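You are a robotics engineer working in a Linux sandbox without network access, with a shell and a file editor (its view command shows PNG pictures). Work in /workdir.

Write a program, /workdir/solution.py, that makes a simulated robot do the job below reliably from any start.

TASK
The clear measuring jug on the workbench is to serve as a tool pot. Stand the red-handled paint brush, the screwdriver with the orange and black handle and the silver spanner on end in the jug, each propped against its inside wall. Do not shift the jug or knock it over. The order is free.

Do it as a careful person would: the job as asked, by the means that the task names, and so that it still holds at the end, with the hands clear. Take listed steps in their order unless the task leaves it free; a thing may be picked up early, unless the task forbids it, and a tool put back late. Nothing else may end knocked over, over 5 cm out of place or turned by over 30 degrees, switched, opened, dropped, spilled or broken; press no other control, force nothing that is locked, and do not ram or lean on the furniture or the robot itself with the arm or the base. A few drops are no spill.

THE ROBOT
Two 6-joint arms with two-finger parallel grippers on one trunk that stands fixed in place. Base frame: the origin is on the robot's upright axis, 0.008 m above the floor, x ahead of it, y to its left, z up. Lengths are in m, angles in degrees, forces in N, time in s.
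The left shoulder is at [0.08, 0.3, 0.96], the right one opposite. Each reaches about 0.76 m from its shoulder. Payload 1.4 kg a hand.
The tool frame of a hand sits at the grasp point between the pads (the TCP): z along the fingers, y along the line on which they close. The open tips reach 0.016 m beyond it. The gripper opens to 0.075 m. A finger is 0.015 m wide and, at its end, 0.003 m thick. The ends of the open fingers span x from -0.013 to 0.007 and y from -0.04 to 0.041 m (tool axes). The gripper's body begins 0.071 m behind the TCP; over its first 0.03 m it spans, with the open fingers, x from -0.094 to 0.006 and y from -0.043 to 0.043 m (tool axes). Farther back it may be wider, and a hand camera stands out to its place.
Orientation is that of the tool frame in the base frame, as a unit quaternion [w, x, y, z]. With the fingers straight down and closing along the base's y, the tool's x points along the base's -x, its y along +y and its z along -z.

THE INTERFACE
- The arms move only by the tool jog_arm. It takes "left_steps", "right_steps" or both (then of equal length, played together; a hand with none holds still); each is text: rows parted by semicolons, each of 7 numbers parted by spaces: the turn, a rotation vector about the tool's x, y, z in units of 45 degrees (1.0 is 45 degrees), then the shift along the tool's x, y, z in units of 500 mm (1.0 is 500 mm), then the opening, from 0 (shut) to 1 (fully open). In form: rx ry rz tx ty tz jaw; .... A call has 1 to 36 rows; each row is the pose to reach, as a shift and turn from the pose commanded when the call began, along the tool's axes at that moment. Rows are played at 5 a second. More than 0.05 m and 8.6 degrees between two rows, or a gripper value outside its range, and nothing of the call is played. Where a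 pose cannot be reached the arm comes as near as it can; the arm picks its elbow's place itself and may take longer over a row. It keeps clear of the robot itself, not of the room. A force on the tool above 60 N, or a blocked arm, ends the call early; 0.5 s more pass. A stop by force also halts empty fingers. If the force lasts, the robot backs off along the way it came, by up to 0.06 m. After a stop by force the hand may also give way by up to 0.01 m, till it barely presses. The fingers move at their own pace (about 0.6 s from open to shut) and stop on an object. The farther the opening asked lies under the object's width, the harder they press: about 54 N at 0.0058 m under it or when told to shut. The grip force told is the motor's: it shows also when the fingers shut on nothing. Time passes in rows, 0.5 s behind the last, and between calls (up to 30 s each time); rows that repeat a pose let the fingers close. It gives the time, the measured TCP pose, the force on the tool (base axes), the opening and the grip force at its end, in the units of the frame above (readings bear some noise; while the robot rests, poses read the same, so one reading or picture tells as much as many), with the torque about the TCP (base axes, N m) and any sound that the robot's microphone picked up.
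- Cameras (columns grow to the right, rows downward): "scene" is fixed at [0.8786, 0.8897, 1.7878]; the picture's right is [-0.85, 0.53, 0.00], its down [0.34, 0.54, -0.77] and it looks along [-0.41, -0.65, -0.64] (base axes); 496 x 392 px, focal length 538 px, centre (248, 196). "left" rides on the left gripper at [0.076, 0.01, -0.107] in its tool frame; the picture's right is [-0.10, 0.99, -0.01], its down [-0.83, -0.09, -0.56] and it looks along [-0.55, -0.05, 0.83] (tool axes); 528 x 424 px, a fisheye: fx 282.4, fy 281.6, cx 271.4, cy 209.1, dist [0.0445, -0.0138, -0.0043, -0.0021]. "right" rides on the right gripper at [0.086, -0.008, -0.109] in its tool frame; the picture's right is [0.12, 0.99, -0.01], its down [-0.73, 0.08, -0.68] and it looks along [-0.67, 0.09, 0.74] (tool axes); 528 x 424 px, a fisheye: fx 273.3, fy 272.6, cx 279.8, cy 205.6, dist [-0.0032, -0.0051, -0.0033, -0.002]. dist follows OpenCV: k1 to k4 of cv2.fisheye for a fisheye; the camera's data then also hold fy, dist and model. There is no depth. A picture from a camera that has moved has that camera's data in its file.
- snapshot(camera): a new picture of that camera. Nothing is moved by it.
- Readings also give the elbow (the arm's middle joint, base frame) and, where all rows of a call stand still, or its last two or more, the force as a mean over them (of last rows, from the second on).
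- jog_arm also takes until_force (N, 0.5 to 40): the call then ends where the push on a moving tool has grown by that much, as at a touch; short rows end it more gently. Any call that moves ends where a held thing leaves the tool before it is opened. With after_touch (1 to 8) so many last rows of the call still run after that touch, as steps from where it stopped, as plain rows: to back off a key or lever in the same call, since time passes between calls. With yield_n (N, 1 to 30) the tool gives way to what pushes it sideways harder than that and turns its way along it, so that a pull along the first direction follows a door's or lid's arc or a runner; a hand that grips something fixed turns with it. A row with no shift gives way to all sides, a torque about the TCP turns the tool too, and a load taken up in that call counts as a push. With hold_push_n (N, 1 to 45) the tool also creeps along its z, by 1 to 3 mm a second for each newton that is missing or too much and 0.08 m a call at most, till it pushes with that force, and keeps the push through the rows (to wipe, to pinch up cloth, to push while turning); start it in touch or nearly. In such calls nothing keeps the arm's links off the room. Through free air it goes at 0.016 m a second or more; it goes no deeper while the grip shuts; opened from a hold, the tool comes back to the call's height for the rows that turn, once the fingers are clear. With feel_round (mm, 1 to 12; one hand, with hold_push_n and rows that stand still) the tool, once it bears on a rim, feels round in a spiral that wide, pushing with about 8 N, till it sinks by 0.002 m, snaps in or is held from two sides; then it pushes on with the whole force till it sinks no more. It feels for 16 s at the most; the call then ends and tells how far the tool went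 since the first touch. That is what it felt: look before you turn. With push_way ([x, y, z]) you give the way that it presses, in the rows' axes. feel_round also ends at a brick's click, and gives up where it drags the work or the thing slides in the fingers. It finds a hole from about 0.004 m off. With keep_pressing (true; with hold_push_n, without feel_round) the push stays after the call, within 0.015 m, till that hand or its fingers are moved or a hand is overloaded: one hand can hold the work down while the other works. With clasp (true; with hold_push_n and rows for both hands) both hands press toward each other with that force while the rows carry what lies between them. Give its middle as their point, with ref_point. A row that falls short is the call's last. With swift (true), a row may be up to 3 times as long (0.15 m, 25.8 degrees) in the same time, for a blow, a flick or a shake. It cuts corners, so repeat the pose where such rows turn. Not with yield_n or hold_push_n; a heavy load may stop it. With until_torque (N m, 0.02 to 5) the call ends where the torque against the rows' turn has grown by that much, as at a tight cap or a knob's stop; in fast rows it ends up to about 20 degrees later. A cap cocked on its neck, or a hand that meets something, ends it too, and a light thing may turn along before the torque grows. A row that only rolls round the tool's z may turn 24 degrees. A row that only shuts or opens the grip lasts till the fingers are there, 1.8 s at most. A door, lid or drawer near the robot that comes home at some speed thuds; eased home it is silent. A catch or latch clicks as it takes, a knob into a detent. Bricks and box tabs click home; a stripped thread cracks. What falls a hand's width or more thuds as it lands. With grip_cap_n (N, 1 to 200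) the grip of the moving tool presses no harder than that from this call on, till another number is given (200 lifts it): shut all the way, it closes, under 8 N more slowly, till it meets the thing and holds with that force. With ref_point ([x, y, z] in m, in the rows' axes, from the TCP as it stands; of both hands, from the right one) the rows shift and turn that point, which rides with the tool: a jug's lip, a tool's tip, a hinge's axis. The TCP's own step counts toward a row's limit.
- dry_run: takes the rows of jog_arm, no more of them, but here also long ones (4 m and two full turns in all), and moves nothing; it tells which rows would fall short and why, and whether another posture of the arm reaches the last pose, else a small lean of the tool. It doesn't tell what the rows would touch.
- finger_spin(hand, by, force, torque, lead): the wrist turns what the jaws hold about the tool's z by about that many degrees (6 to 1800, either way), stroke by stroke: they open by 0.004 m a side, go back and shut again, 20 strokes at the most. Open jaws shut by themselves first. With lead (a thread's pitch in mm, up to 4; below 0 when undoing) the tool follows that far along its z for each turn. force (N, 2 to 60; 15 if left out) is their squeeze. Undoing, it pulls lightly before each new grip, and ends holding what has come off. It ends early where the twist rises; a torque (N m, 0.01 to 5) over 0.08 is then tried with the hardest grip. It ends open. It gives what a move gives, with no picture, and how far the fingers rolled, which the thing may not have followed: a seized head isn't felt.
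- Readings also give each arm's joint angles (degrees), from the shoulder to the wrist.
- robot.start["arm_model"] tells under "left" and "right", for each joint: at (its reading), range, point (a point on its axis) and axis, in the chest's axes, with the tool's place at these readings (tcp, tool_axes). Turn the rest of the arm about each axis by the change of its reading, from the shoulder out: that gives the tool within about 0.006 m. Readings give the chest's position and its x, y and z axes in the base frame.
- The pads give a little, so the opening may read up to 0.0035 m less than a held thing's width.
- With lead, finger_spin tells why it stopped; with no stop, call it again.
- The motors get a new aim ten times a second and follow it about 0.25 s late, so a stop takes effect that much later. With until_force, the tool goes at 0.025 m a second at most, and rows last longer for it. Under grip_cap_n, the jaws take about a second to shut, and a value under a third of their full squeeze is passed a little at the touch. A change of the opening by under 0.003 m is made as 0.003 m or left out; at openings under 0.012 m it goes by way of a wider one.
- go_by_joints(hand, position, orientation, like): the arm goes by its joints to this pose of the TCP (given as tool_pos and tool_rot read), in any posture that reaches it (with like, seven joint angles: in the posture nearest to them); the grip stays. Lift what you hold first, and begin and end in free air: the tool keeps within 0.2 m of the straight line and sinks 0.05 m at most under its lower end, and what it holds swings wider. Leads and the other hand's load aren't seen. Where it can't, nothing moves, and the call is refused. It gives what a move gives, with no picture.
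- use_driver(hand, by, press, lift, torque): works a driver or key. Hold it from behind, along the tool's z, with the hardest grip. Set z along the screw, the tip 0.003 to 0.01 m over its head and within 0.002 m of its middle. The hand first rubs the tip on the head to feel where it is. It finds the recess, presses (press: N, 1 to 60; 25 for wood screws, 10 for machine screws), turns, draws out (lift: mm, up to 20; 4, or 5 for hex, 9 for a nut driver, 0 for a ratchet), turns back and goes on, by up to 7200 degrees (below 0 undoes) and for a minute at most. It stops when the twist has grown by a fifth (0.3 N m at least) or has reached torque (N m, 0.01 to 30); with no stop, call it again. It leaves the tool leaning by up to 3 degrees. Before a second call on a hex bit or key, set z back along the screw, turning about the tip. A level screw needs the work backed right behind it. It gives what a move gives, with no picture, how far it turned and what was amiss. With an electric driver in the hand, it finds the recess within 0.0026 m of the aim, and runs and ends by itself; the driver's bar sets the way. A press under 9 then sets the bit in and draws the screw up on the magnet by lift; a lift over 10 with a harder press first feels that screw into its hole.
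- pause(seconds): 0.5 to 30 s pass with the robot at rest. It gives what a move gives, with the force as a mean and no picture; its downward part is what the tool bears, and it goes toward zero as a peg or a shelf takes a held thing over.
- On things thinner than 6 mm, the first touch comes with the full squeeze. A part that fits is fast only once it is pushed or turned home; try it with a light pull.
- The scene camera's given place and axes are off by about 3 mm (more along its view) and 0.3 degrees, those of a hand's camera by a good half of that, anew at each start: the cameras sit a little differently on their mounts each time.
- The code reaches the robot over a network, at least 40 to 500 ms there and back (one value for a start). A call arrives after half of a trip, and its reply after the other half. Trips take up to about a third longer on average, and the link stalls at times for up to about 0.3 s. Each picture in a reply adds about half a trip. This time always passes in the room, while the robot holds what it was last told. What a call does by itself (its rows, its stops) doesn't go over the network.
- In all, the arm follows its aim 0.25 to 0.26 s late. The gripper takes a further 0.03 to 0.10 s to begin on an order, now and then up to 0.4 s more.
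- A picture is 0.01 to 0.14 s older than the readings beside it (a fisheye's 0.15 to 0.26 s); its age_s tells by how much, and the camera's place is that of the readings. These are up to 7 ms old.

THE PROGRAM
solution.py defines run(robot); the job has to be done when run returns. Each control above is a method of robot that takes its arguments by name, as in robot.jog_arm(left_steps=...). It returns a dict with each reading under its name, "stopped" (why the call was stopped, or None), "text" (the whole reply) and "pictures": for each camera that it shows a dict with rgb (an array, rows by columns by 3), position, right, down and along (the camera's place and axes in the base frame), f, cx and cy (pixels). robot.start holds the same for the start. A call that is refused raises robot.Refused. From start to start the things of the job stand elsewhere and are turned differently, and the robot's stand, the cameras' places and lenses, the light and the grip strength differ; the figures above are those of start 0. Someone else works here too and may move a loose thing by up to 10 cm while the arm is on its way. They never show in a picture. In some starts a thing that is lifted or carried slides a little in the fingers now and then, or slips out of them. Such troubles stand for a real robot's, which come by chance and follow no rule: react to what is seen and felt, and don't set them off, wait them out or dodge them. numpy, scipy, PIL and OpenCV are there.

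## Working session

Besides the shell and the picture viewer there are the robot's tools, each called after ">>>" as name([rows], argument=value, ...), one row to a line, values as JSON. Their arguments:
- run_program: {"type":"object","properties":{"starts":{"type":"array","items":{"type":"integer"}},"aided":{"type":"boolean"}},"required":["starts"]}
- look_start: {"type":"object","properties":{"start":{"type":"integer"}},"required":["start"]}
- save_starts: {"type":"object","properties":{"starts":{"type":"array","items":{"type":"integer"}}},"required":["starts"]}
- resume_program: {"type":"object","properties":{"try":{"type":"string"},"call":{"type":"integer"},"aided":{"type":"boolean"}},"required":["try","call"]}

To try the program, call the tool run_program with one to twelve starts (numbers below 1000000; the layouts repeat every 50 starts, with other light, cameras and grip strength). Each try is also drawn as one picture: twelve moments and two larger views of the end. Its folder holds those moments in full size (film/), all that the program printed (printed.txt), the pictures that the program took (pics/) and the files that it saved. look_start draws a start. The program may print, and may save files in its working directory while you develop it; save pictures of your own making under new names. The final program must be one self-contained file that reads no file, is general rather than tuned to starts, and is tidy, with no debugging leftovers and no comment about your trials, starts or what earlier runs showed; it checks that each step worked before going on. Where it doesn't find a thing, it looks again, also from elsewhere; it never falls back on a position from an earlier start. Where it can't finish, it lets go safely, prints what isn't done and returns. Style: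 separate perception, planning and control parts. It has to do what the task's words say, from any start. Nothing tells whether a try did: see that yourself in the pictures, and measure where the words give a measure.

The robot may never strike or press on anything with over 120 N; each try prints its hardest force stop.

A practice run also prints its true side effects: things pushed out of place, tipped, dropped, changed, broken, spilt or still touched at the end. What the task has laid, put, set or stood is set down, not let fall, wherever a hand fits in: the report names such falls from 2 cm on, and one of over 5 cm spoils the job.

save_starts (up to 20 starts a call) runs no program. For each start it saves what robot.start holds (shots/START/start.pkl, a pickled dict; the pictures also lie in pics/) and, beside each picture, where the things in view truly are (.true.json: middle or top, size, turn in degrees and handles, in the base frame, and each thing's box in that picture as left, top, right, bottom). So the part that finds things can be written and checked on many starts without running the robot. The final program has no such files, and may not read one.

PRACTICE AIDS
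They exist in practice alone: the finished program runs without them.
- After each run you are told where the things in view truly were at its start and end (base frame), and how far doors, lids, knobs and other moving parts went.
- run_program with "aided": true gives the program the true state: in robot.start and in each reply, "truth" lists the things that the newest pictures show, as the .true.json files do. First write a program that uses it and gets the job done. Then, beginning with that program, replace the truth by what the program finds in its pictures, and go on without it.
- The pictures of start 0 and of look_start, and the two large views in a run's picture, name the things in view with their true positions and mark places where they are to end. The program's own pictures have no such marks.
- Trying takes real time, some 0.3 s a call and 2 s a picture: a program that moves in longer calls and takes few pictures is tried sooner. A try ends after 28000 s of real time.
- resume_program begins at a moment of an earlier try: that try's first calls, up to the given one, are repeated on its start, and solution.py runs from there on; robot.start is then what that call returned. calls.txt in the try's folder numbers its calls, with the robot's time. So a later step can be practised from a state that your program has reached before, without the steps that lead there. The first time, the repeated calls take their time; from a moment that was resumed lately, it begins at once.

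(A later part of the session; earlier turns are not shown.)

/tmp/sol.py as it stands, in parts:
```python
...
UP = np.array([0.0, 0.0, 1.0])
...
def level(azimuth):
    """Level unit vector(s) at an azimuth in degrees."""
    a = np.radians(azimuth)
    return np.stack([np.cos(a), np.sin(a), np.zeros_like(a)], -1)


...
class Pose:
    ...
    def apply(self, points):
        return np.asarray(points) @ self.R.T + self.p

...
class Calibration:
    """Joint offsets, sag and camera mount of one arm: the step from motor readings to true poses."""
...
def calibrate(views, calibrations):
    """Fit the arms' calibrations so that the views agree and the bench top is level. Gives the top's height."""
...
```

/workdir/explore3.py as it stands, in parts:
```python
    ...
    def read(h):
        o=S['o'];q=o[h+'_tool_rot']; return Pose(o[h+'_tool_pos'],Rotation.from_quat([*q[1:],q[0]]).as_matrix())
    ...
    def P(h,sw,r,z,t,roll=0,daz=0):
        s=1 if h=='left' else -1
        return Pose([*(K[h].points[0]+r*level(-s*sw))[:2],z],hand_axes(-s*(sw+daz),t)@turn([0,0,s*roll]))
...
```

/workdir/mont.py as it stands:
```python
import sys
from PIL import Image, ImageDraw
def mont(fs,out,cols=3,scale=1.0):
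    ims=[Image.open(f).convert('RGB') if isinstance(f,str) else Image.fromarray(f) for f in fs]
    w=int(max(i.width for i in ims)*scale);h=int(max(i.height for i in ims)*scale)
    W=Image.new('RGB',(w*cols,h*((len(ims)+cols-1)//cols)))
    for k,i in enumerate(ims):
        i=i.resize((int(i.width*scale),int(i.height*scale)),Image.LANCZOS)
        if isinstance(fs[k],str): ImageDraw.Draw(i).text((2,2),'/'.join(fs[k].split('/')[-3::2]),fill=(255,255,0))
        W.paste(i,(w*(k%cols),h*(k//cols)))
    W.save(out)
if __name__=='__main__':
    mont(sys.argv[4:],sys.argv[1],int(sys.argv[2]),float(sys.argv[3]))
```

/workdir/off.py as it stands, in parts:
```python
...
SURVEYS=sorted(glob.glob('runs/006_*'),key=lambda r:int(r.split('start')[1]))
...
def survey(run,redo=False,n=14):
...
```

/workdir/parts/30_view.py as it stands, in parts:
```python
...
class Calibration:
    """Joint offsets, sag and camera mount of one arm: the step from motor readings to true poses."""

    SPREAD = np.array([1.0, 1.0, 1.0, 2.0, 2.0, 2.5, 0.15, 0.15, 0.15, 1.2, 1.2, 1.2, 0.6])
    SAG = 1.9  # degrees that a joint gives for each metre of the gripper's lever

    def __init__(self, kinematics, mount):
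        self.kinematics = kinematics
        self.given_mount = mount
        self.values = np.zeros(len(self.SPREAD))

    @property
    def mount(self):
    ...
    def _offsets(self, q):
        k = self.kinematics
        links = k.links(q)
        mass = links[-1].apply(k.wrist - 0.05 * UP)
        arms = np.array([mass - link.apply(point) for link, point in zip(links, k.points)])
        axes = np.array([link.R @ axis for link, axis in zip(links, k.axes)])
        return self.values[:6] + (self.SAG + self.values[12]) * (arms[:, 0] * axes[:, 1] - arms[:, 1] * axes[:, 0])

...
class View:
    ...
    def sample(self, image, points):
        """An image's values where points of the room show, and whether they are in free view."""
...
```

View /workdir/start0/pics/000_scene.png

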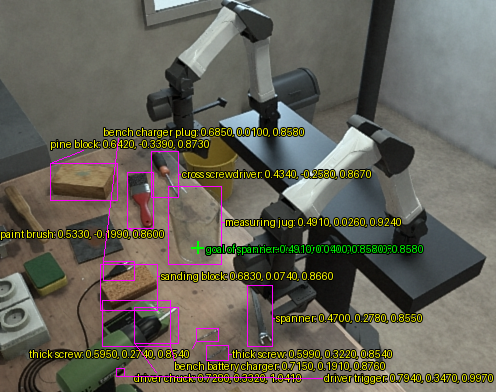

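View /workdir/pics/a.png

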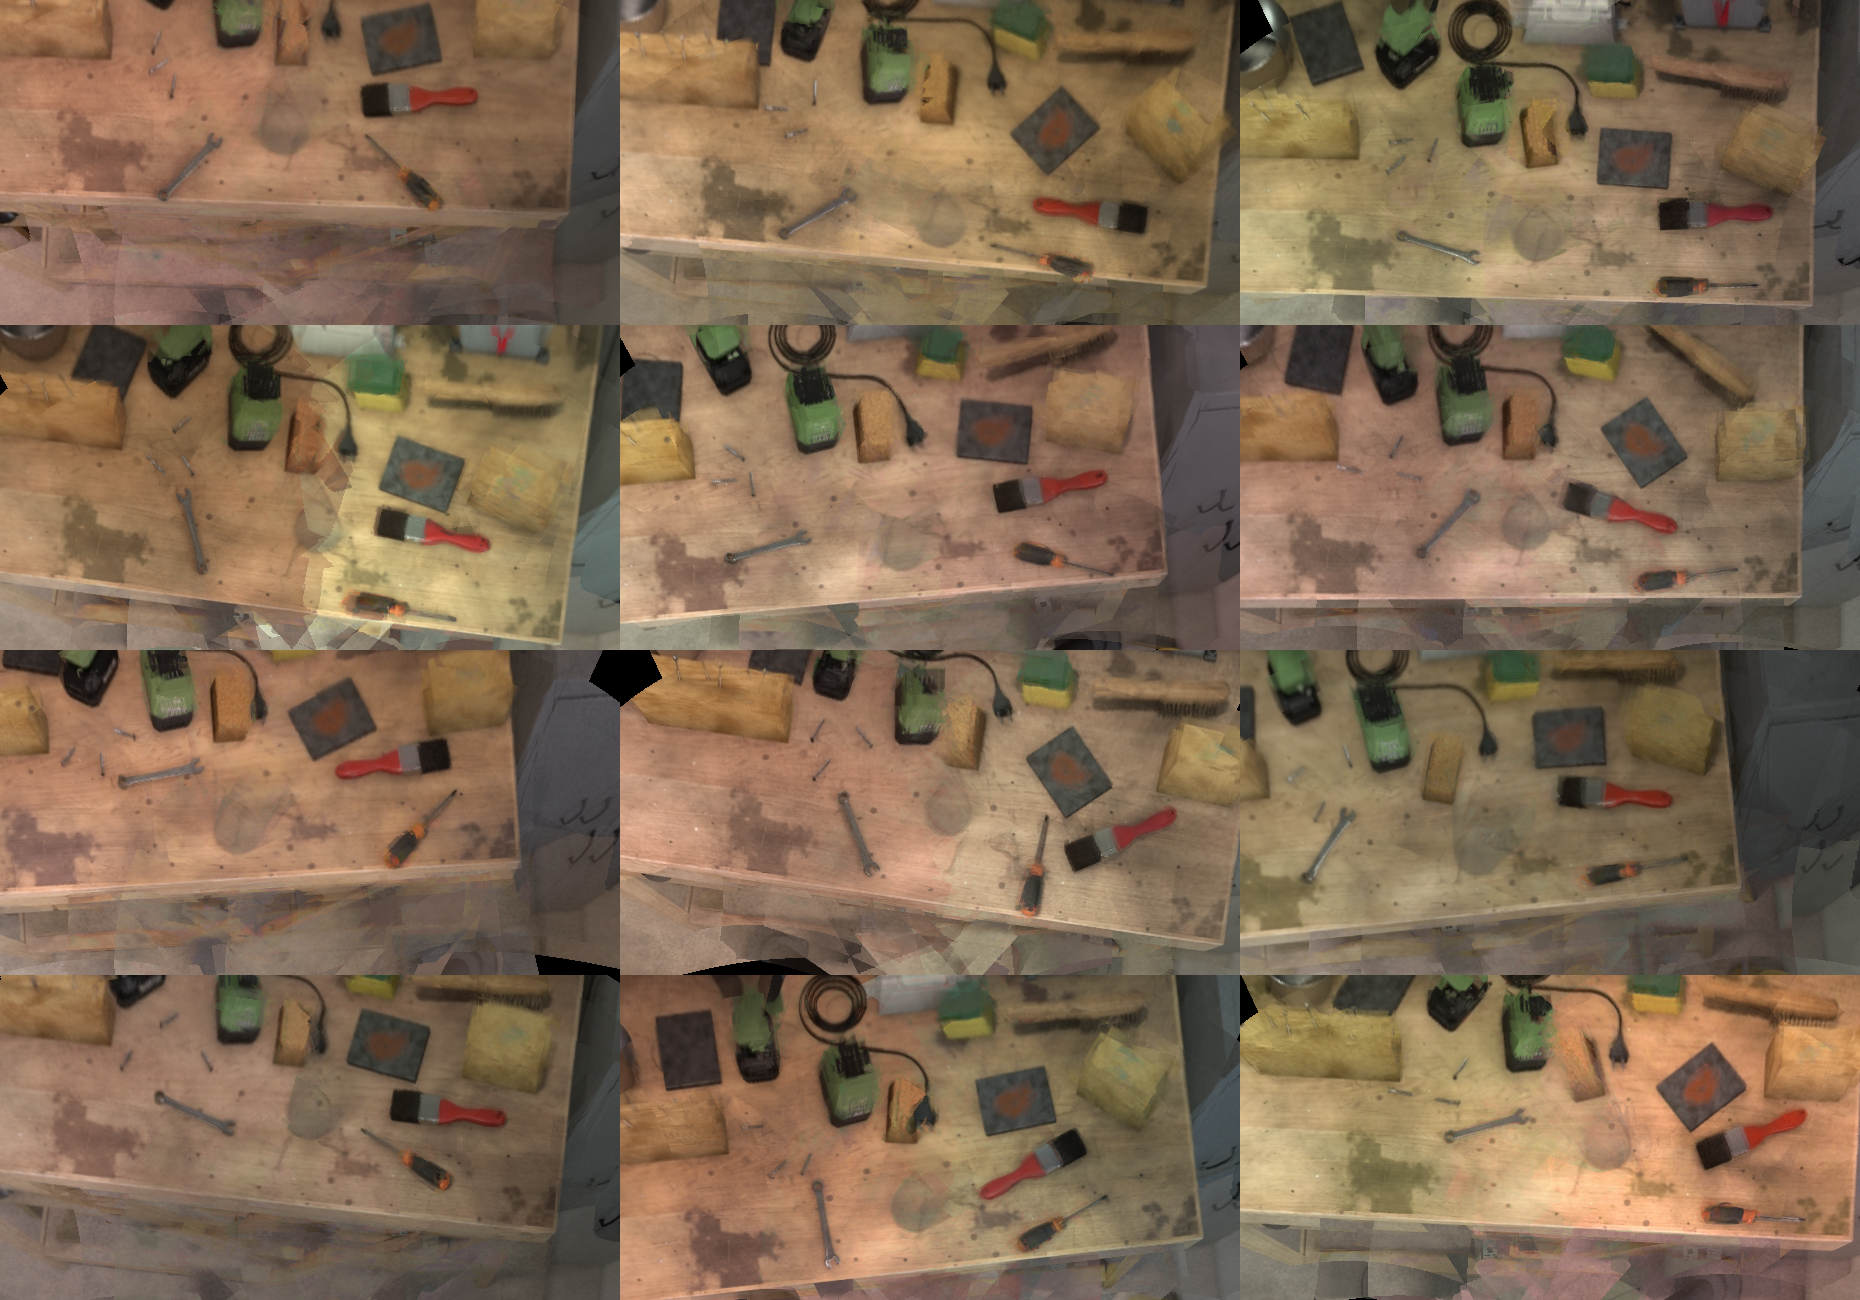

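```bash
cd /workdir && cat > t_prior.py <<'EOF'
from off import *
import functools
S=[survey(r) for r in SURVEYS]
sol.match_views=functools.lru_cache(None)(match_views)
for sag,ss,j23 in eval(sys.argv[1]):
    Calibration.SAG=sag;Calibration.SPREAD[12]=ss;Calibration.SPREAD[1:3]=j23
    E=[];W=[]
    for s in S:
        z=sol.calibrate(s.V,list(s.C.values()));E.append(1000*(z-s.T['measuring jug']['foot_top_z'][0]));W+=[c.values for c in s.C.values()]
    print(sag,ss,j23,np.round(E,1),'mean %.1f sd %.1f'%(np.mean(E),np.std(E)),'\n   ',np.mean(W,0).round(2),'\n   ',np.std(W,0).round(2),flush=True)
EOF
(OMP_NUM_THREADS=1 timeout 550 python t_prior.py "[(1.0,.6,1),(0.3,.6,1),(1,.3,.4)]" > /tmp/a.txt &) ; OMP_NUM_THREADS=1 timeout 550 python t_prior.py "[(1.4,.3,.4),(0.6,.3,.4),(1,1,.2)]"; sleep 5; cat /tmp/a.txt
```

```text
1.4 0.3 0.4 [-7.4 -5.5  1.3 -0.4 -2.8 -3.5 -7.8 -6.1 -0.4 -3.9 -0.6 -4.7] mean -3.5 sd 2.9 
    [-0.08 -0.37 -0.32 -0.11  0.28 -0.55  0.03  0.01  0.02  0.86 -0.61 -0.47 -0.13] 
    [1.04 0.17 0.22 2.3  1.54 1.96 0.06 0.08 0.03 1.34 0.81 1.11 0.14]
0.6 0.3 0.4 [-7.5 -5.5  1.4 -0.5 -2.9 -3.4 -7.1 -6.4 -0.5 -3.7 -0.4 -4.8] mean -3.4 sd 2.8 
    [-0.07 -0.14 -0.3  -0.11  0.31 -0.53  0.04  0.    0.02  1.21 -0.61 -0.91  0.19] 
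    [1.03 0.15 0.22 2.31 1.54 1.96 0.06 0.08 0.03 1.33 0.81 1.12 0.13]
1 1 0.2 [-9.7 -7.7 -1.4 -2.8 -4.8 -4.3 -9.  -8.4 -3.6 -4.8 -2.1 -7.7] mean -5.5 sd 2.7 
    [-0.1  -0.09 -0.09 -0.38  0.28 -0.54  0.03  0.01  0.02  1.15 -0.61 -0.68 -0.03] 
    [1.02 0.08 0.08 2.4  1.55 1.96 0.06 0.08 0.03 1.32 0.82 1.11 0.25]
1.0 0.6 1 [-1.6 -0.8  8.3  5.1  2.4 -1.6 -3.2  0.5  6.1 -1.7  3.7  4.4] mean 1.8 sd 3.5 
    [ 0.   -0.57 -1.06  0.68  0.31 -0.52  0.04  0.    0.02  0.65 -0.61 -0.73  0.21] 
    [1.04 0.32 0.59 2.05 1.54 1.96 0.07 0.08 0.03 1.26 0.79 0.98 0.28]
0.3 0.6 1 [-2.3 -1.3  8.   4.4  1.1 -2.  -3.6 -0.3  5.7 -2.1  3.2  3.8] mean 1.2 sd 3.6 
    [-0.   -0.37 -1.03  0.63  0.33 -0.51  0.04 -0.    0.02  0.83 -0.61 -0.93  0.67] 
    [1.04 0.31 0.6  2.05 1.54 1.96 0.07 0.08 0.03 1.26 0.79 0.98 0.28]
1 0.3 0.4 [-7.4 -5.5  1.4 -0.5 -2.9 -3.4 -7.5 -6.6 -0.4 -3.8 -0.5 -4.7] mean -3.5 sd 2.9 
    [-0.06 -0.26 -0.31 -0.11  0.29 -0.54  0.04  0.01  0.02  1.04 -0.61 -0.69  0.03] 
    [1.03 0.16 0.22 2.31 1.54 1.96 0.06 0.08 0.03 1.34 0.81 1.12 0.13]
```

```bash
cd /workdir && python - <<'EOF'
from off import *
s=survey(SURVEYS[3])
mont([v.rgb for v in s.V[:12]],'pics/b.png',4,0.9)
EOF
```

```text
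(no output)
```

View /workdir/pics/b.png

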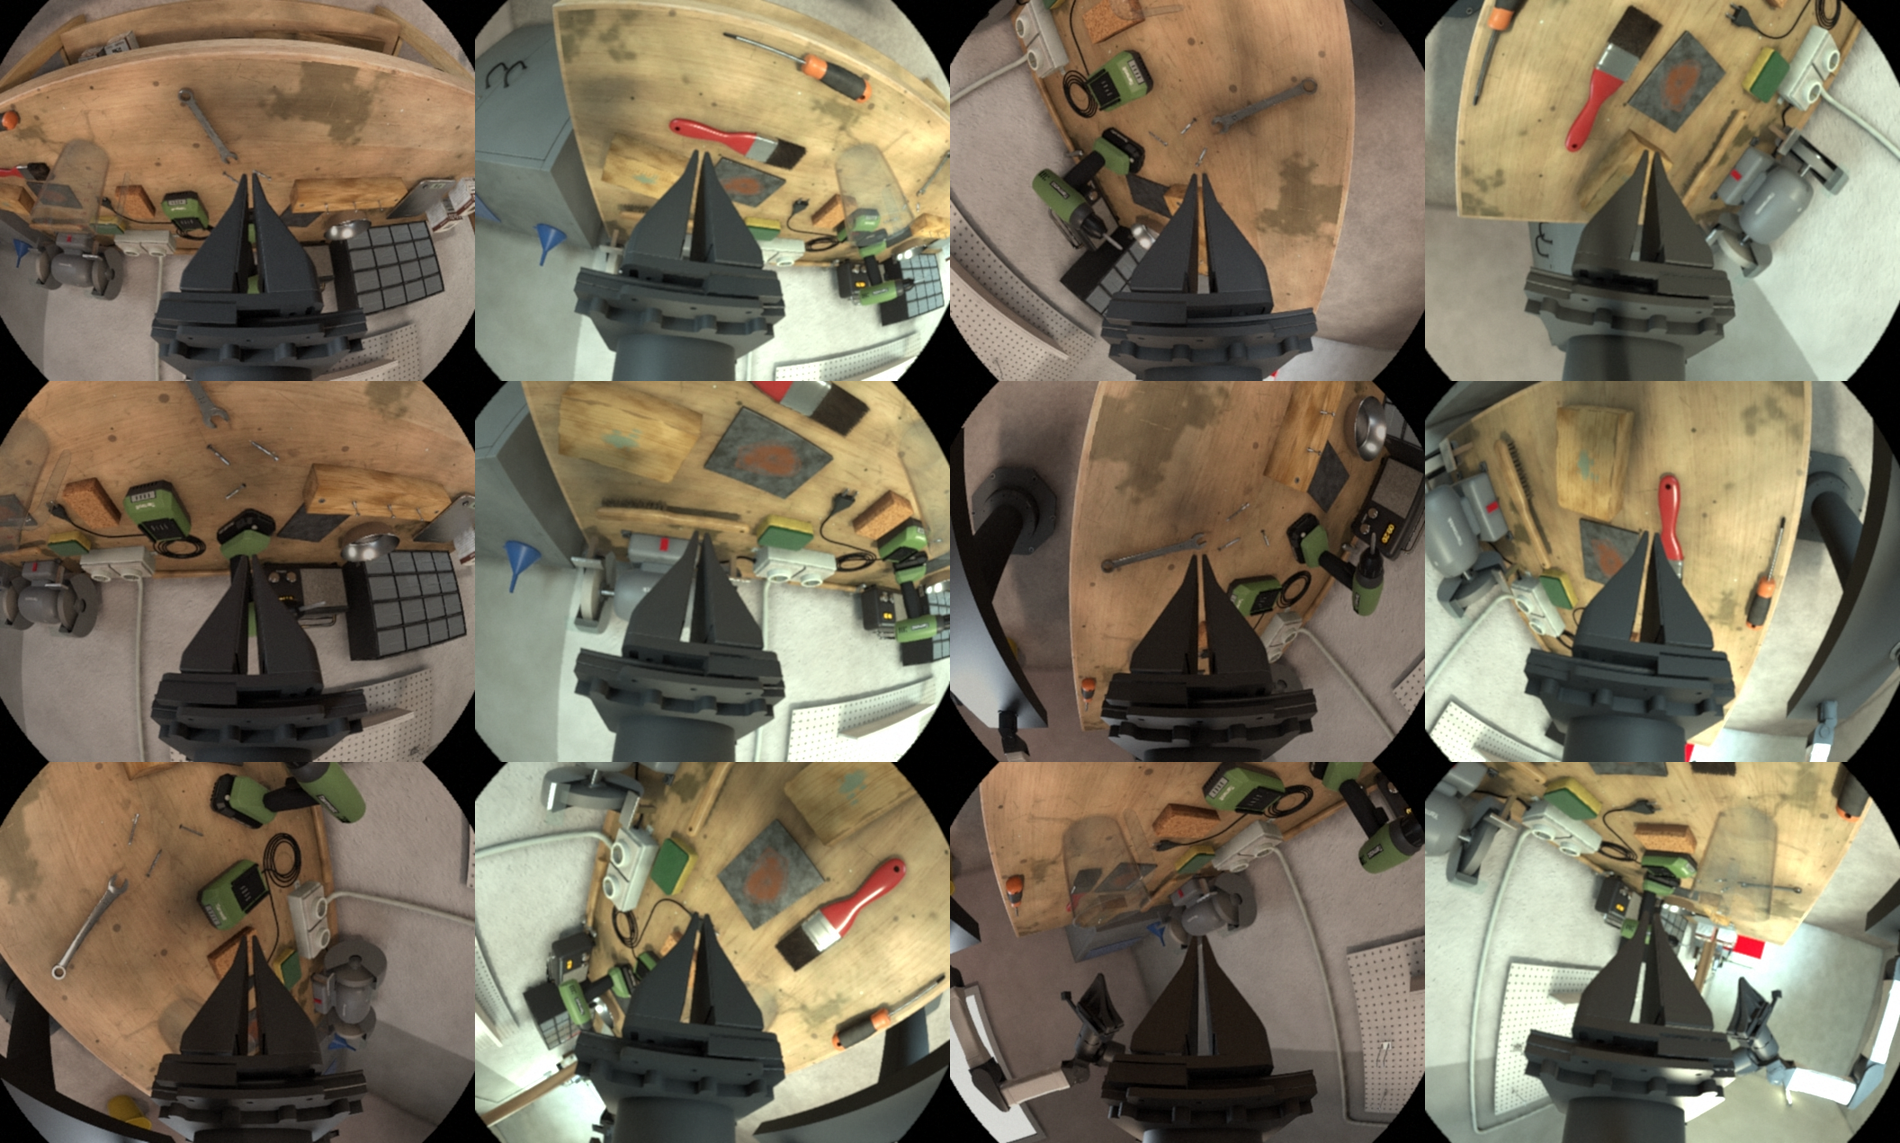

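```bash
cd /workdir && cat > t_prior.py <<'EOF'
from off import *
import functools
S=[survey(r) for r in SURVEYS]
sol.match_views=functools.lru_cache(None)(match_views)
def _offsets(self, q):
        k = self.kinematics
        links = k.links(q)
        mass = links[-1].apply(k.wrist - 0.05 * UP)
        arms = np.array([mass - link.apply(point) for link, point in zip(links, k.points)])
        axes = np.array([link.R @ axis for link, axis in zip(links, k.axes)])
        return self.values[:6] + (self.SAG + self.values[12:18]) * (arms[:, 0] * axes[:, 1] - arms[:, 1] * axes[:, 0])
Calibration._offsets=_offsets
for sag,ss,j23 in eval(sys.argv[1]):
    Calibration.SAG=np.array(sag);Calibration.SPREAD=np.r_[Calibration.SPREAD[:12],[ss]*6];Calibration.SPREAD[1:3]=j23
    E=[];W=[]
    for s in S:
        z=sol.calibrate(s.V,list(s.C.values()));E.append(1000*(z-s.T['measuring jug']['foot_top_z'][0]));W+=[c.values for c in s.C.values()]
    print(sag,ss,j23,np.round(E,1),'mean %.1f sd %.1f'%(np.mean(E),np.std(E)),'\n   ',np.mean(W,0).round(2),'\n   ',np.std(W,0).round(2),flush=True)
EOF
(OMP_NUM_THREADS=1 timeout 550 python t_prior.py "[([1,1,1,1,1,1],4,.6),([0,.7,4,4,4,4],2,.6)]" > /tmp/a.txt &) ; OMP_NUM_THREADS=1 timeout 550 python t_prior.py "[([0,.7,4,1,1,1],1,.6),([0,.5,3,1,1,1],.5,.6)]"; sleep 8; cat /tmp/a.txt
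```

```text
[0, 0.7, 4, 1, 1, 1] 1 0.6 [-6.5 -4.9  3.6  1.3 -1.3 -4.  -7.3 -5.7  1.4 -4.5  0.3 -2.1] mean -2.5 sd 3.4 
    [-0.1  -0.45 -0.85  0.06  0.26 -0.58  0.04  0.04  0.02  0.81 -0.61 -0.21  0.    0.4  -1.39 -0.38  0.22  0.  ] 
    [1.02 0.23 0.27 2.22 1.55 1.96 0.06 0.08 0.03 1.27 0.79 1.   0.   0.34 0.41 0.26 0.15 0.  ]
[0, 0.5, 3, 1, 1, 1] 0.5 0.6 [-6.7 -5.1  3.1  1.1 -1.5 -3.9 -7.4 -6.2  1.2 -4.4  0.  -2.7] mean -2.7 sd 3.3 
    [-0.12 -0.29 -0.91  0.01  0.26 -0.6   0.04  0.04  0.02  0.93 -0.61 -0.22  0.    0.3  -0.35 -0.08  0.05  0.  ] 
    [1.03 0.2  0.32 2.23 1.55 1.96 0.06 0.08 0.03 1.31 0.79 1.13 0.   0.21 0.16 0.1  0.04 0.  ]
[1, 1, 1, 1, 1, 1] 4 0.6 [-4.1 -2.6  6.3  2.4 -0.4 -2.4 -4.6 -0.7  4.  -3.9  2.3  2.2] mean -0.1 sd 3.4 
    [ 0.01 -0.52 -0.36  0.37  0.33 -0.5   0.04 -0.    0.02  0.72 -0.6  -0.67  0.    0.32 -1.23  1.47  2.46 -0.  ] 
    [1.02 0.23 0.19 2.13 1.54 1.96 0.07 0.09 0.03 1.24 0.81 0.73 0.   0.39 1.05 1.51 1.56 0.  ]
[0, 0.7, 4, 4, 4, 4] 2 0.6 [-4.7 -3.1  5.3  2.3 -0.7 -2.7 -5.2 -2.7  3.  -3.4  2.   0.4] mean -0.8 sd 3.2 
    [-0.04 -0.48 -0.57  0.28  0.3  -0.55  0.04  0.02  0.02  0.67 -0.6  -0.14  0.    0.43 -3.32 -0.99  0.47  0.  ] 
    [1.02 0.23 0.23 2.16 1.55 1.96 0.07 0.09 0.03 1.25 0.79 0.87 0.   0.4  0.7  0.66 0.54 0.  ]
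```

```bash
cd /workdir && python - <<'EOF'
import re
s=open('parts/30_view.py').read()
s=s.replace("SPREAD = np.array([1.0, 1.0, 1.0, 2.0, 2.0, 2.5, 0.15, 0.15, 0.15, 1.2, 1.2, 1.2, 0.6])","SPREAD = np.array([1.0, 0.7, 0.7, 2.0, 2.0, 2.5, 0.15, 0.15, 0.15, 1.2, 1.2, 1.2, 0.3])")
s=s.replace("SAG = 1.9  # degrees","SAG = np.array([0.0, 0.8, 0.8, 3.5, 3.5, 0.0])  # degrees")
s=s.replace("(self.SAG + self.values[12]) * (arms","self.SAG * (1.0 + self.values[12]) * (arms")
open('parts/30_view.py','w').write(s)
EOF
cat > t_col.py <<'EOF'
from off import *
ims=[]
for r in SURVEYS:
    s=survey(r,True);print(r,'dz %.1f'%(1000*(s.z-s.T['measuring jug']['foot_top_z'][0])),[s.T[n]['size'] for n in ('paint brush','cross screwdriver','spanner','measuring jug')])
    for n,h in (('paint brush',.012),('cross screwdriver',.0155),('spanner',.006)):
        t=s.T[n];a=level(t['yaw']);b=np.cross(UP,a)
        U,W=np.meshgrid(np.arange(-.13,.13,.0005),np.arange(-.035,.035,.0005));P=np.r_[t['centre'][:2],s.z+h]+U[...,None]*a+W[...,None]*b
        best=None
        for v in s.V:
            im,ok=v.sample(v.rgb.astype(np.float32),P);d=v.pose.p-P.mean((0,1));q=ok.mean()**8*d[2]**2/np.linalg.norm(d)**3
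            if best is None or q>best[0]: best=(q,im)
        ims.append(best[1].astype(np.uint8))
mont(ims,'pics/a.png',3)
EOF
python t_col.py
```

```text
runs/006_start3 dz -3.7 [[0.22, 0.051, 0.017], [0.204, 0.034, 0.031], [0.174, 0.03, 0.009], [0.173, 0.12, 0.145]]
runs/006_start4 dz -2.1 [[0.22, 0.051, 0.017], [0.204, 0.034, 0.031], [0.174, 0.03, 0.009], [0.173, 0.12, 0.145]]
runs/006_start7 dz 6.1 [[0.22, 0.051, 0.017], [0.204, 0.034, 0.031], [0.174, 0.03, 0.009], [0.173, 0.12, 0.145]]
runs/006_start9 dz 3.2 [[0.22, 0.051, 0.017], [0.204, 0.034, 0.031], [0.174, 0.03, 0.009], [0.173, 0.12, 0.145]]
runs/006_start13 dz 0.6 [[0.22, 0.051, 0.017], [0.204, 0.034, 0.031], [0.174, 0.03, 0.009], [0.173, 0.12, 0.145]]
runs/006_start18 dz -1.7 [[0.22, 0.051, 0.017], [0.204, 0.034, 0.031], [0.174, 0.03, 0.009], [0.173, 0.12, 0.145]]
runs/006_start21 dz -4.9 [[0.22, 0.051, 0.017], [0.204, 0.034, 0.031], [0.174, 0.03, 0.009], [0.173, 0.12, 0.145]]
runs/006_start23 dz -2.6 [[0.22, 0.051, 0.017], [0.204, 0.034, 0.031], [0.174, 0.03, 0.009], [0.173, 0.12, 0.145]]
runs/006_start26 dz 4.0 [[0.22, 0.051, 0.017], [0.204, 0.034, 0.031], [0.174, 0.03, 0.009], [0.173, 0.12, 0.145]]
runs/006_start27 dz -1.9 [[0.22, 0.051, 0.017], [0.204, 0.034, 0.031], [0.174, 0.03, 0.009], [0.173, 0.12, 0.145]]
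runs/006_start32 dz 2.5 [[0.22, 0.051, 0.017], [0.204, 0.034, 0.031], [0.174, 0.03, 0.009], [0.173, 0.12, 0.145]]
runs/006_start36 dz 0.9 [[0.22, 0.051, 0.017], [0.204, 0.034, 0.031], [0.174, 0.03, 0.009], [0.173, 0.12, 0.145]]
```

View /workdir/pics/a.png

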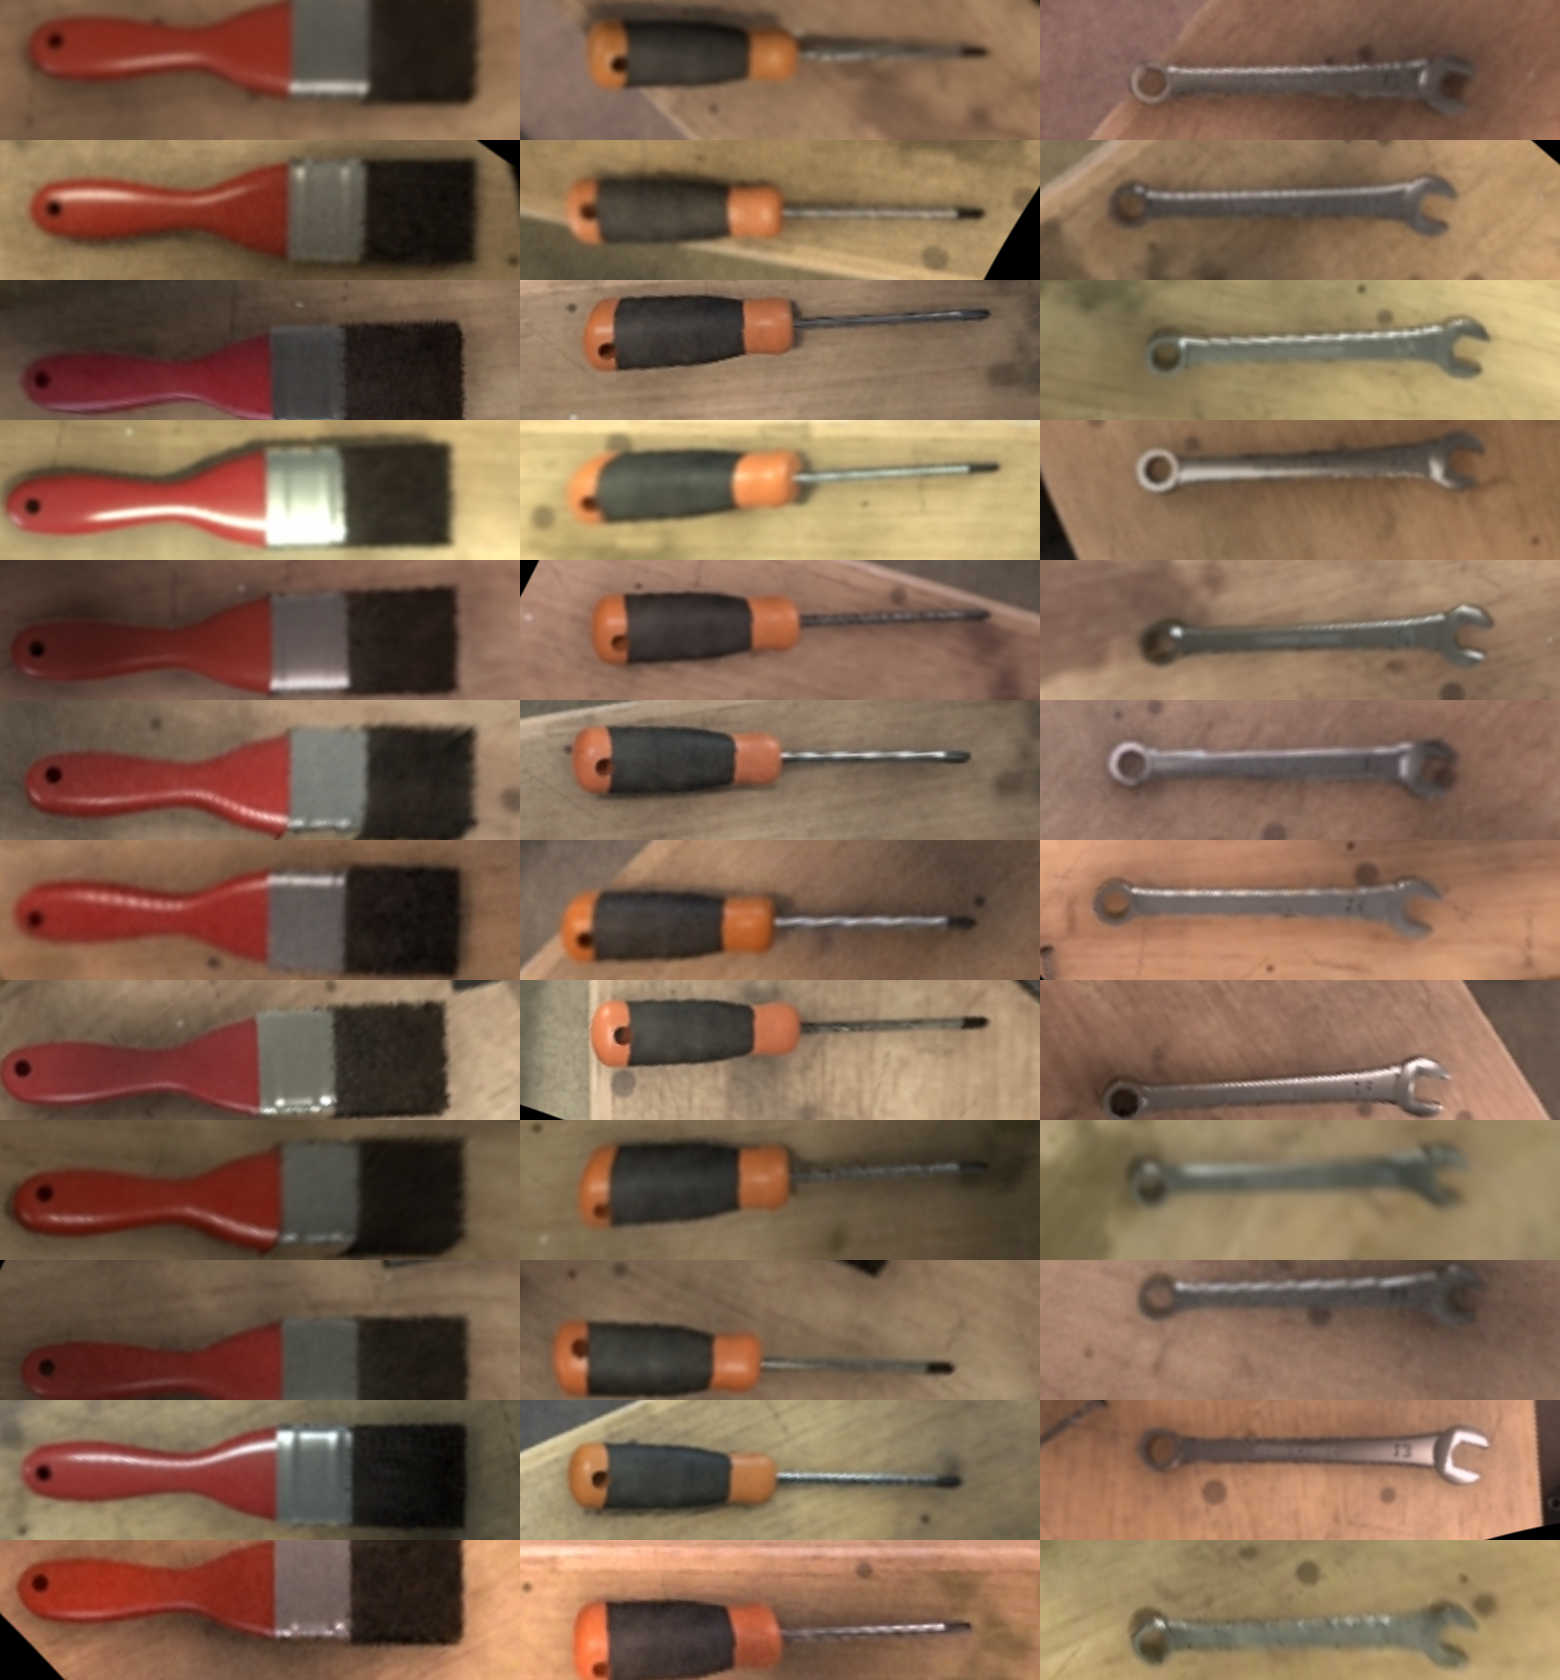

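```bash
cd /workdir && python - <<'EOF'
from off import *
for r in SURVEYS[:7]:
    s=survey(r)
    for h,y in (('left',.25),('right',-.25)):
        j=s.T['measuring jug']['centre']
        X,Y=np.meshgrid(np.arange(-.05,.12,.004)+j[0],np.arange(-.15,.15,.004)+y);P=np.dstack([X,Y,X*0+s.z])
        out=[]
        for v in s.V:
            if v.hand==h:
                c,ok=v.sample(v.colour,P)
                if ok.mean()>.4: out.append('%.2f %.2f %.2f'%tuple(np.median(c[ok],0)))
        print(r[9:],h[0],' | '.join(out))
EOF
```

```text
start3 l 4.86 0.33 0.24 | 4.95 0.33 0.24 | 4.81 0.33 0.23 | 4.95 0.33 0.24 | 4.83 0.33 0.23 | 5.02 0.33 0.24
start3 r 4.66 0.24 0.27 | 4.65 0.25 0.27 | 4.70 0.25 0.27 | 4.68 0.25 0.27 | 4.60 0.24 0.26 | 4.65 0.25 0.28
start4 l 4.93 0.20 0.28 | 4.77 0.20 0.26 | 5.03 0.21 0.29 | 4.86 0.19 0.26 | 4.86 0.19 0.25 | 4.80 0.20 0.29
start4 r 4.81 0.19 0.36 | 4.71 0.19 0.35 | 4.76 0.20 0.37 | 4.71 0.19 0.34 | 4.75 0.18 0.33 | 4.53 0.19 0.34
start7 l 4.93 0.12 0.35 | 4.89 0.11 0.34 | 4.81 0.11 0.34 | 4.95 0.11 0.33 | 4.86 0.12 0.35
start7 r 4.73 0.18 0.20 | 4.69 0.18 0.20 | 4.79 0.17 0.20 | 4.74 0.17 0.18 | 4.45 0.17 0.20
start9 l 4.78 0.26 0.32 | 4.77 0.26 0.31 | 4.77 0.27 0.33 | 4.57 0.26 0.31 | 4.71 0.25 0.31 | 4.76 0.27 0.33
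start9 r 4.91 0.13 0.33 | 4.68 0.14 0.33 | 4.87 0.13 0.35 | 4.89 0.16 0.35 | 4.78 0.13 0.32 | 4.54 0.13 0.31
start13 l 4.95 0.20 0.22 | 4.93 0.20 0.21 | 5.02 0.19 0.21 | 5.04 0.19 0.20 | 4.99 0.21 0.22
start13 r 4.83 0.26 0.16 | 4.68 0.26 0.16 | 4.91 0.26 0.16 | 4.81 0.26 0.15 | 4.69 0.25 0.14 | 4.62 0.26 0.15
start18 l 4.92 0.25 0.17 | 4.81 0.25 0.16 | 4.85 0.26 0.17 | 4.85 0.26 0.16 | 4.84 0.25 0.15 | 4.95 0.25 0.17
start18 r 4.88 0.17 0.19 | 4.65 0.16 0.19 | 4.88 0.16 0.19 | 4.81 0.16 0.19 | 4.68 0.15 0.17 | 4.66 0.16 0.18
start21 l 4.89 0.27 0.20 | 4.94 0.27 0.20 | 4.87 0.29 0.21 | 4.85 0.30 0.21 | 4.91 0.27 0.20 | 5.07 0.28 0.22
start21 r 4.81 0.27 0.25 | 4.79 0.26 0.26 | 4.80 0.27 0.26 | 4.72 0.26 0.24 | 4.65 0.24 0.22 | 4.68 0.26 0.25
```

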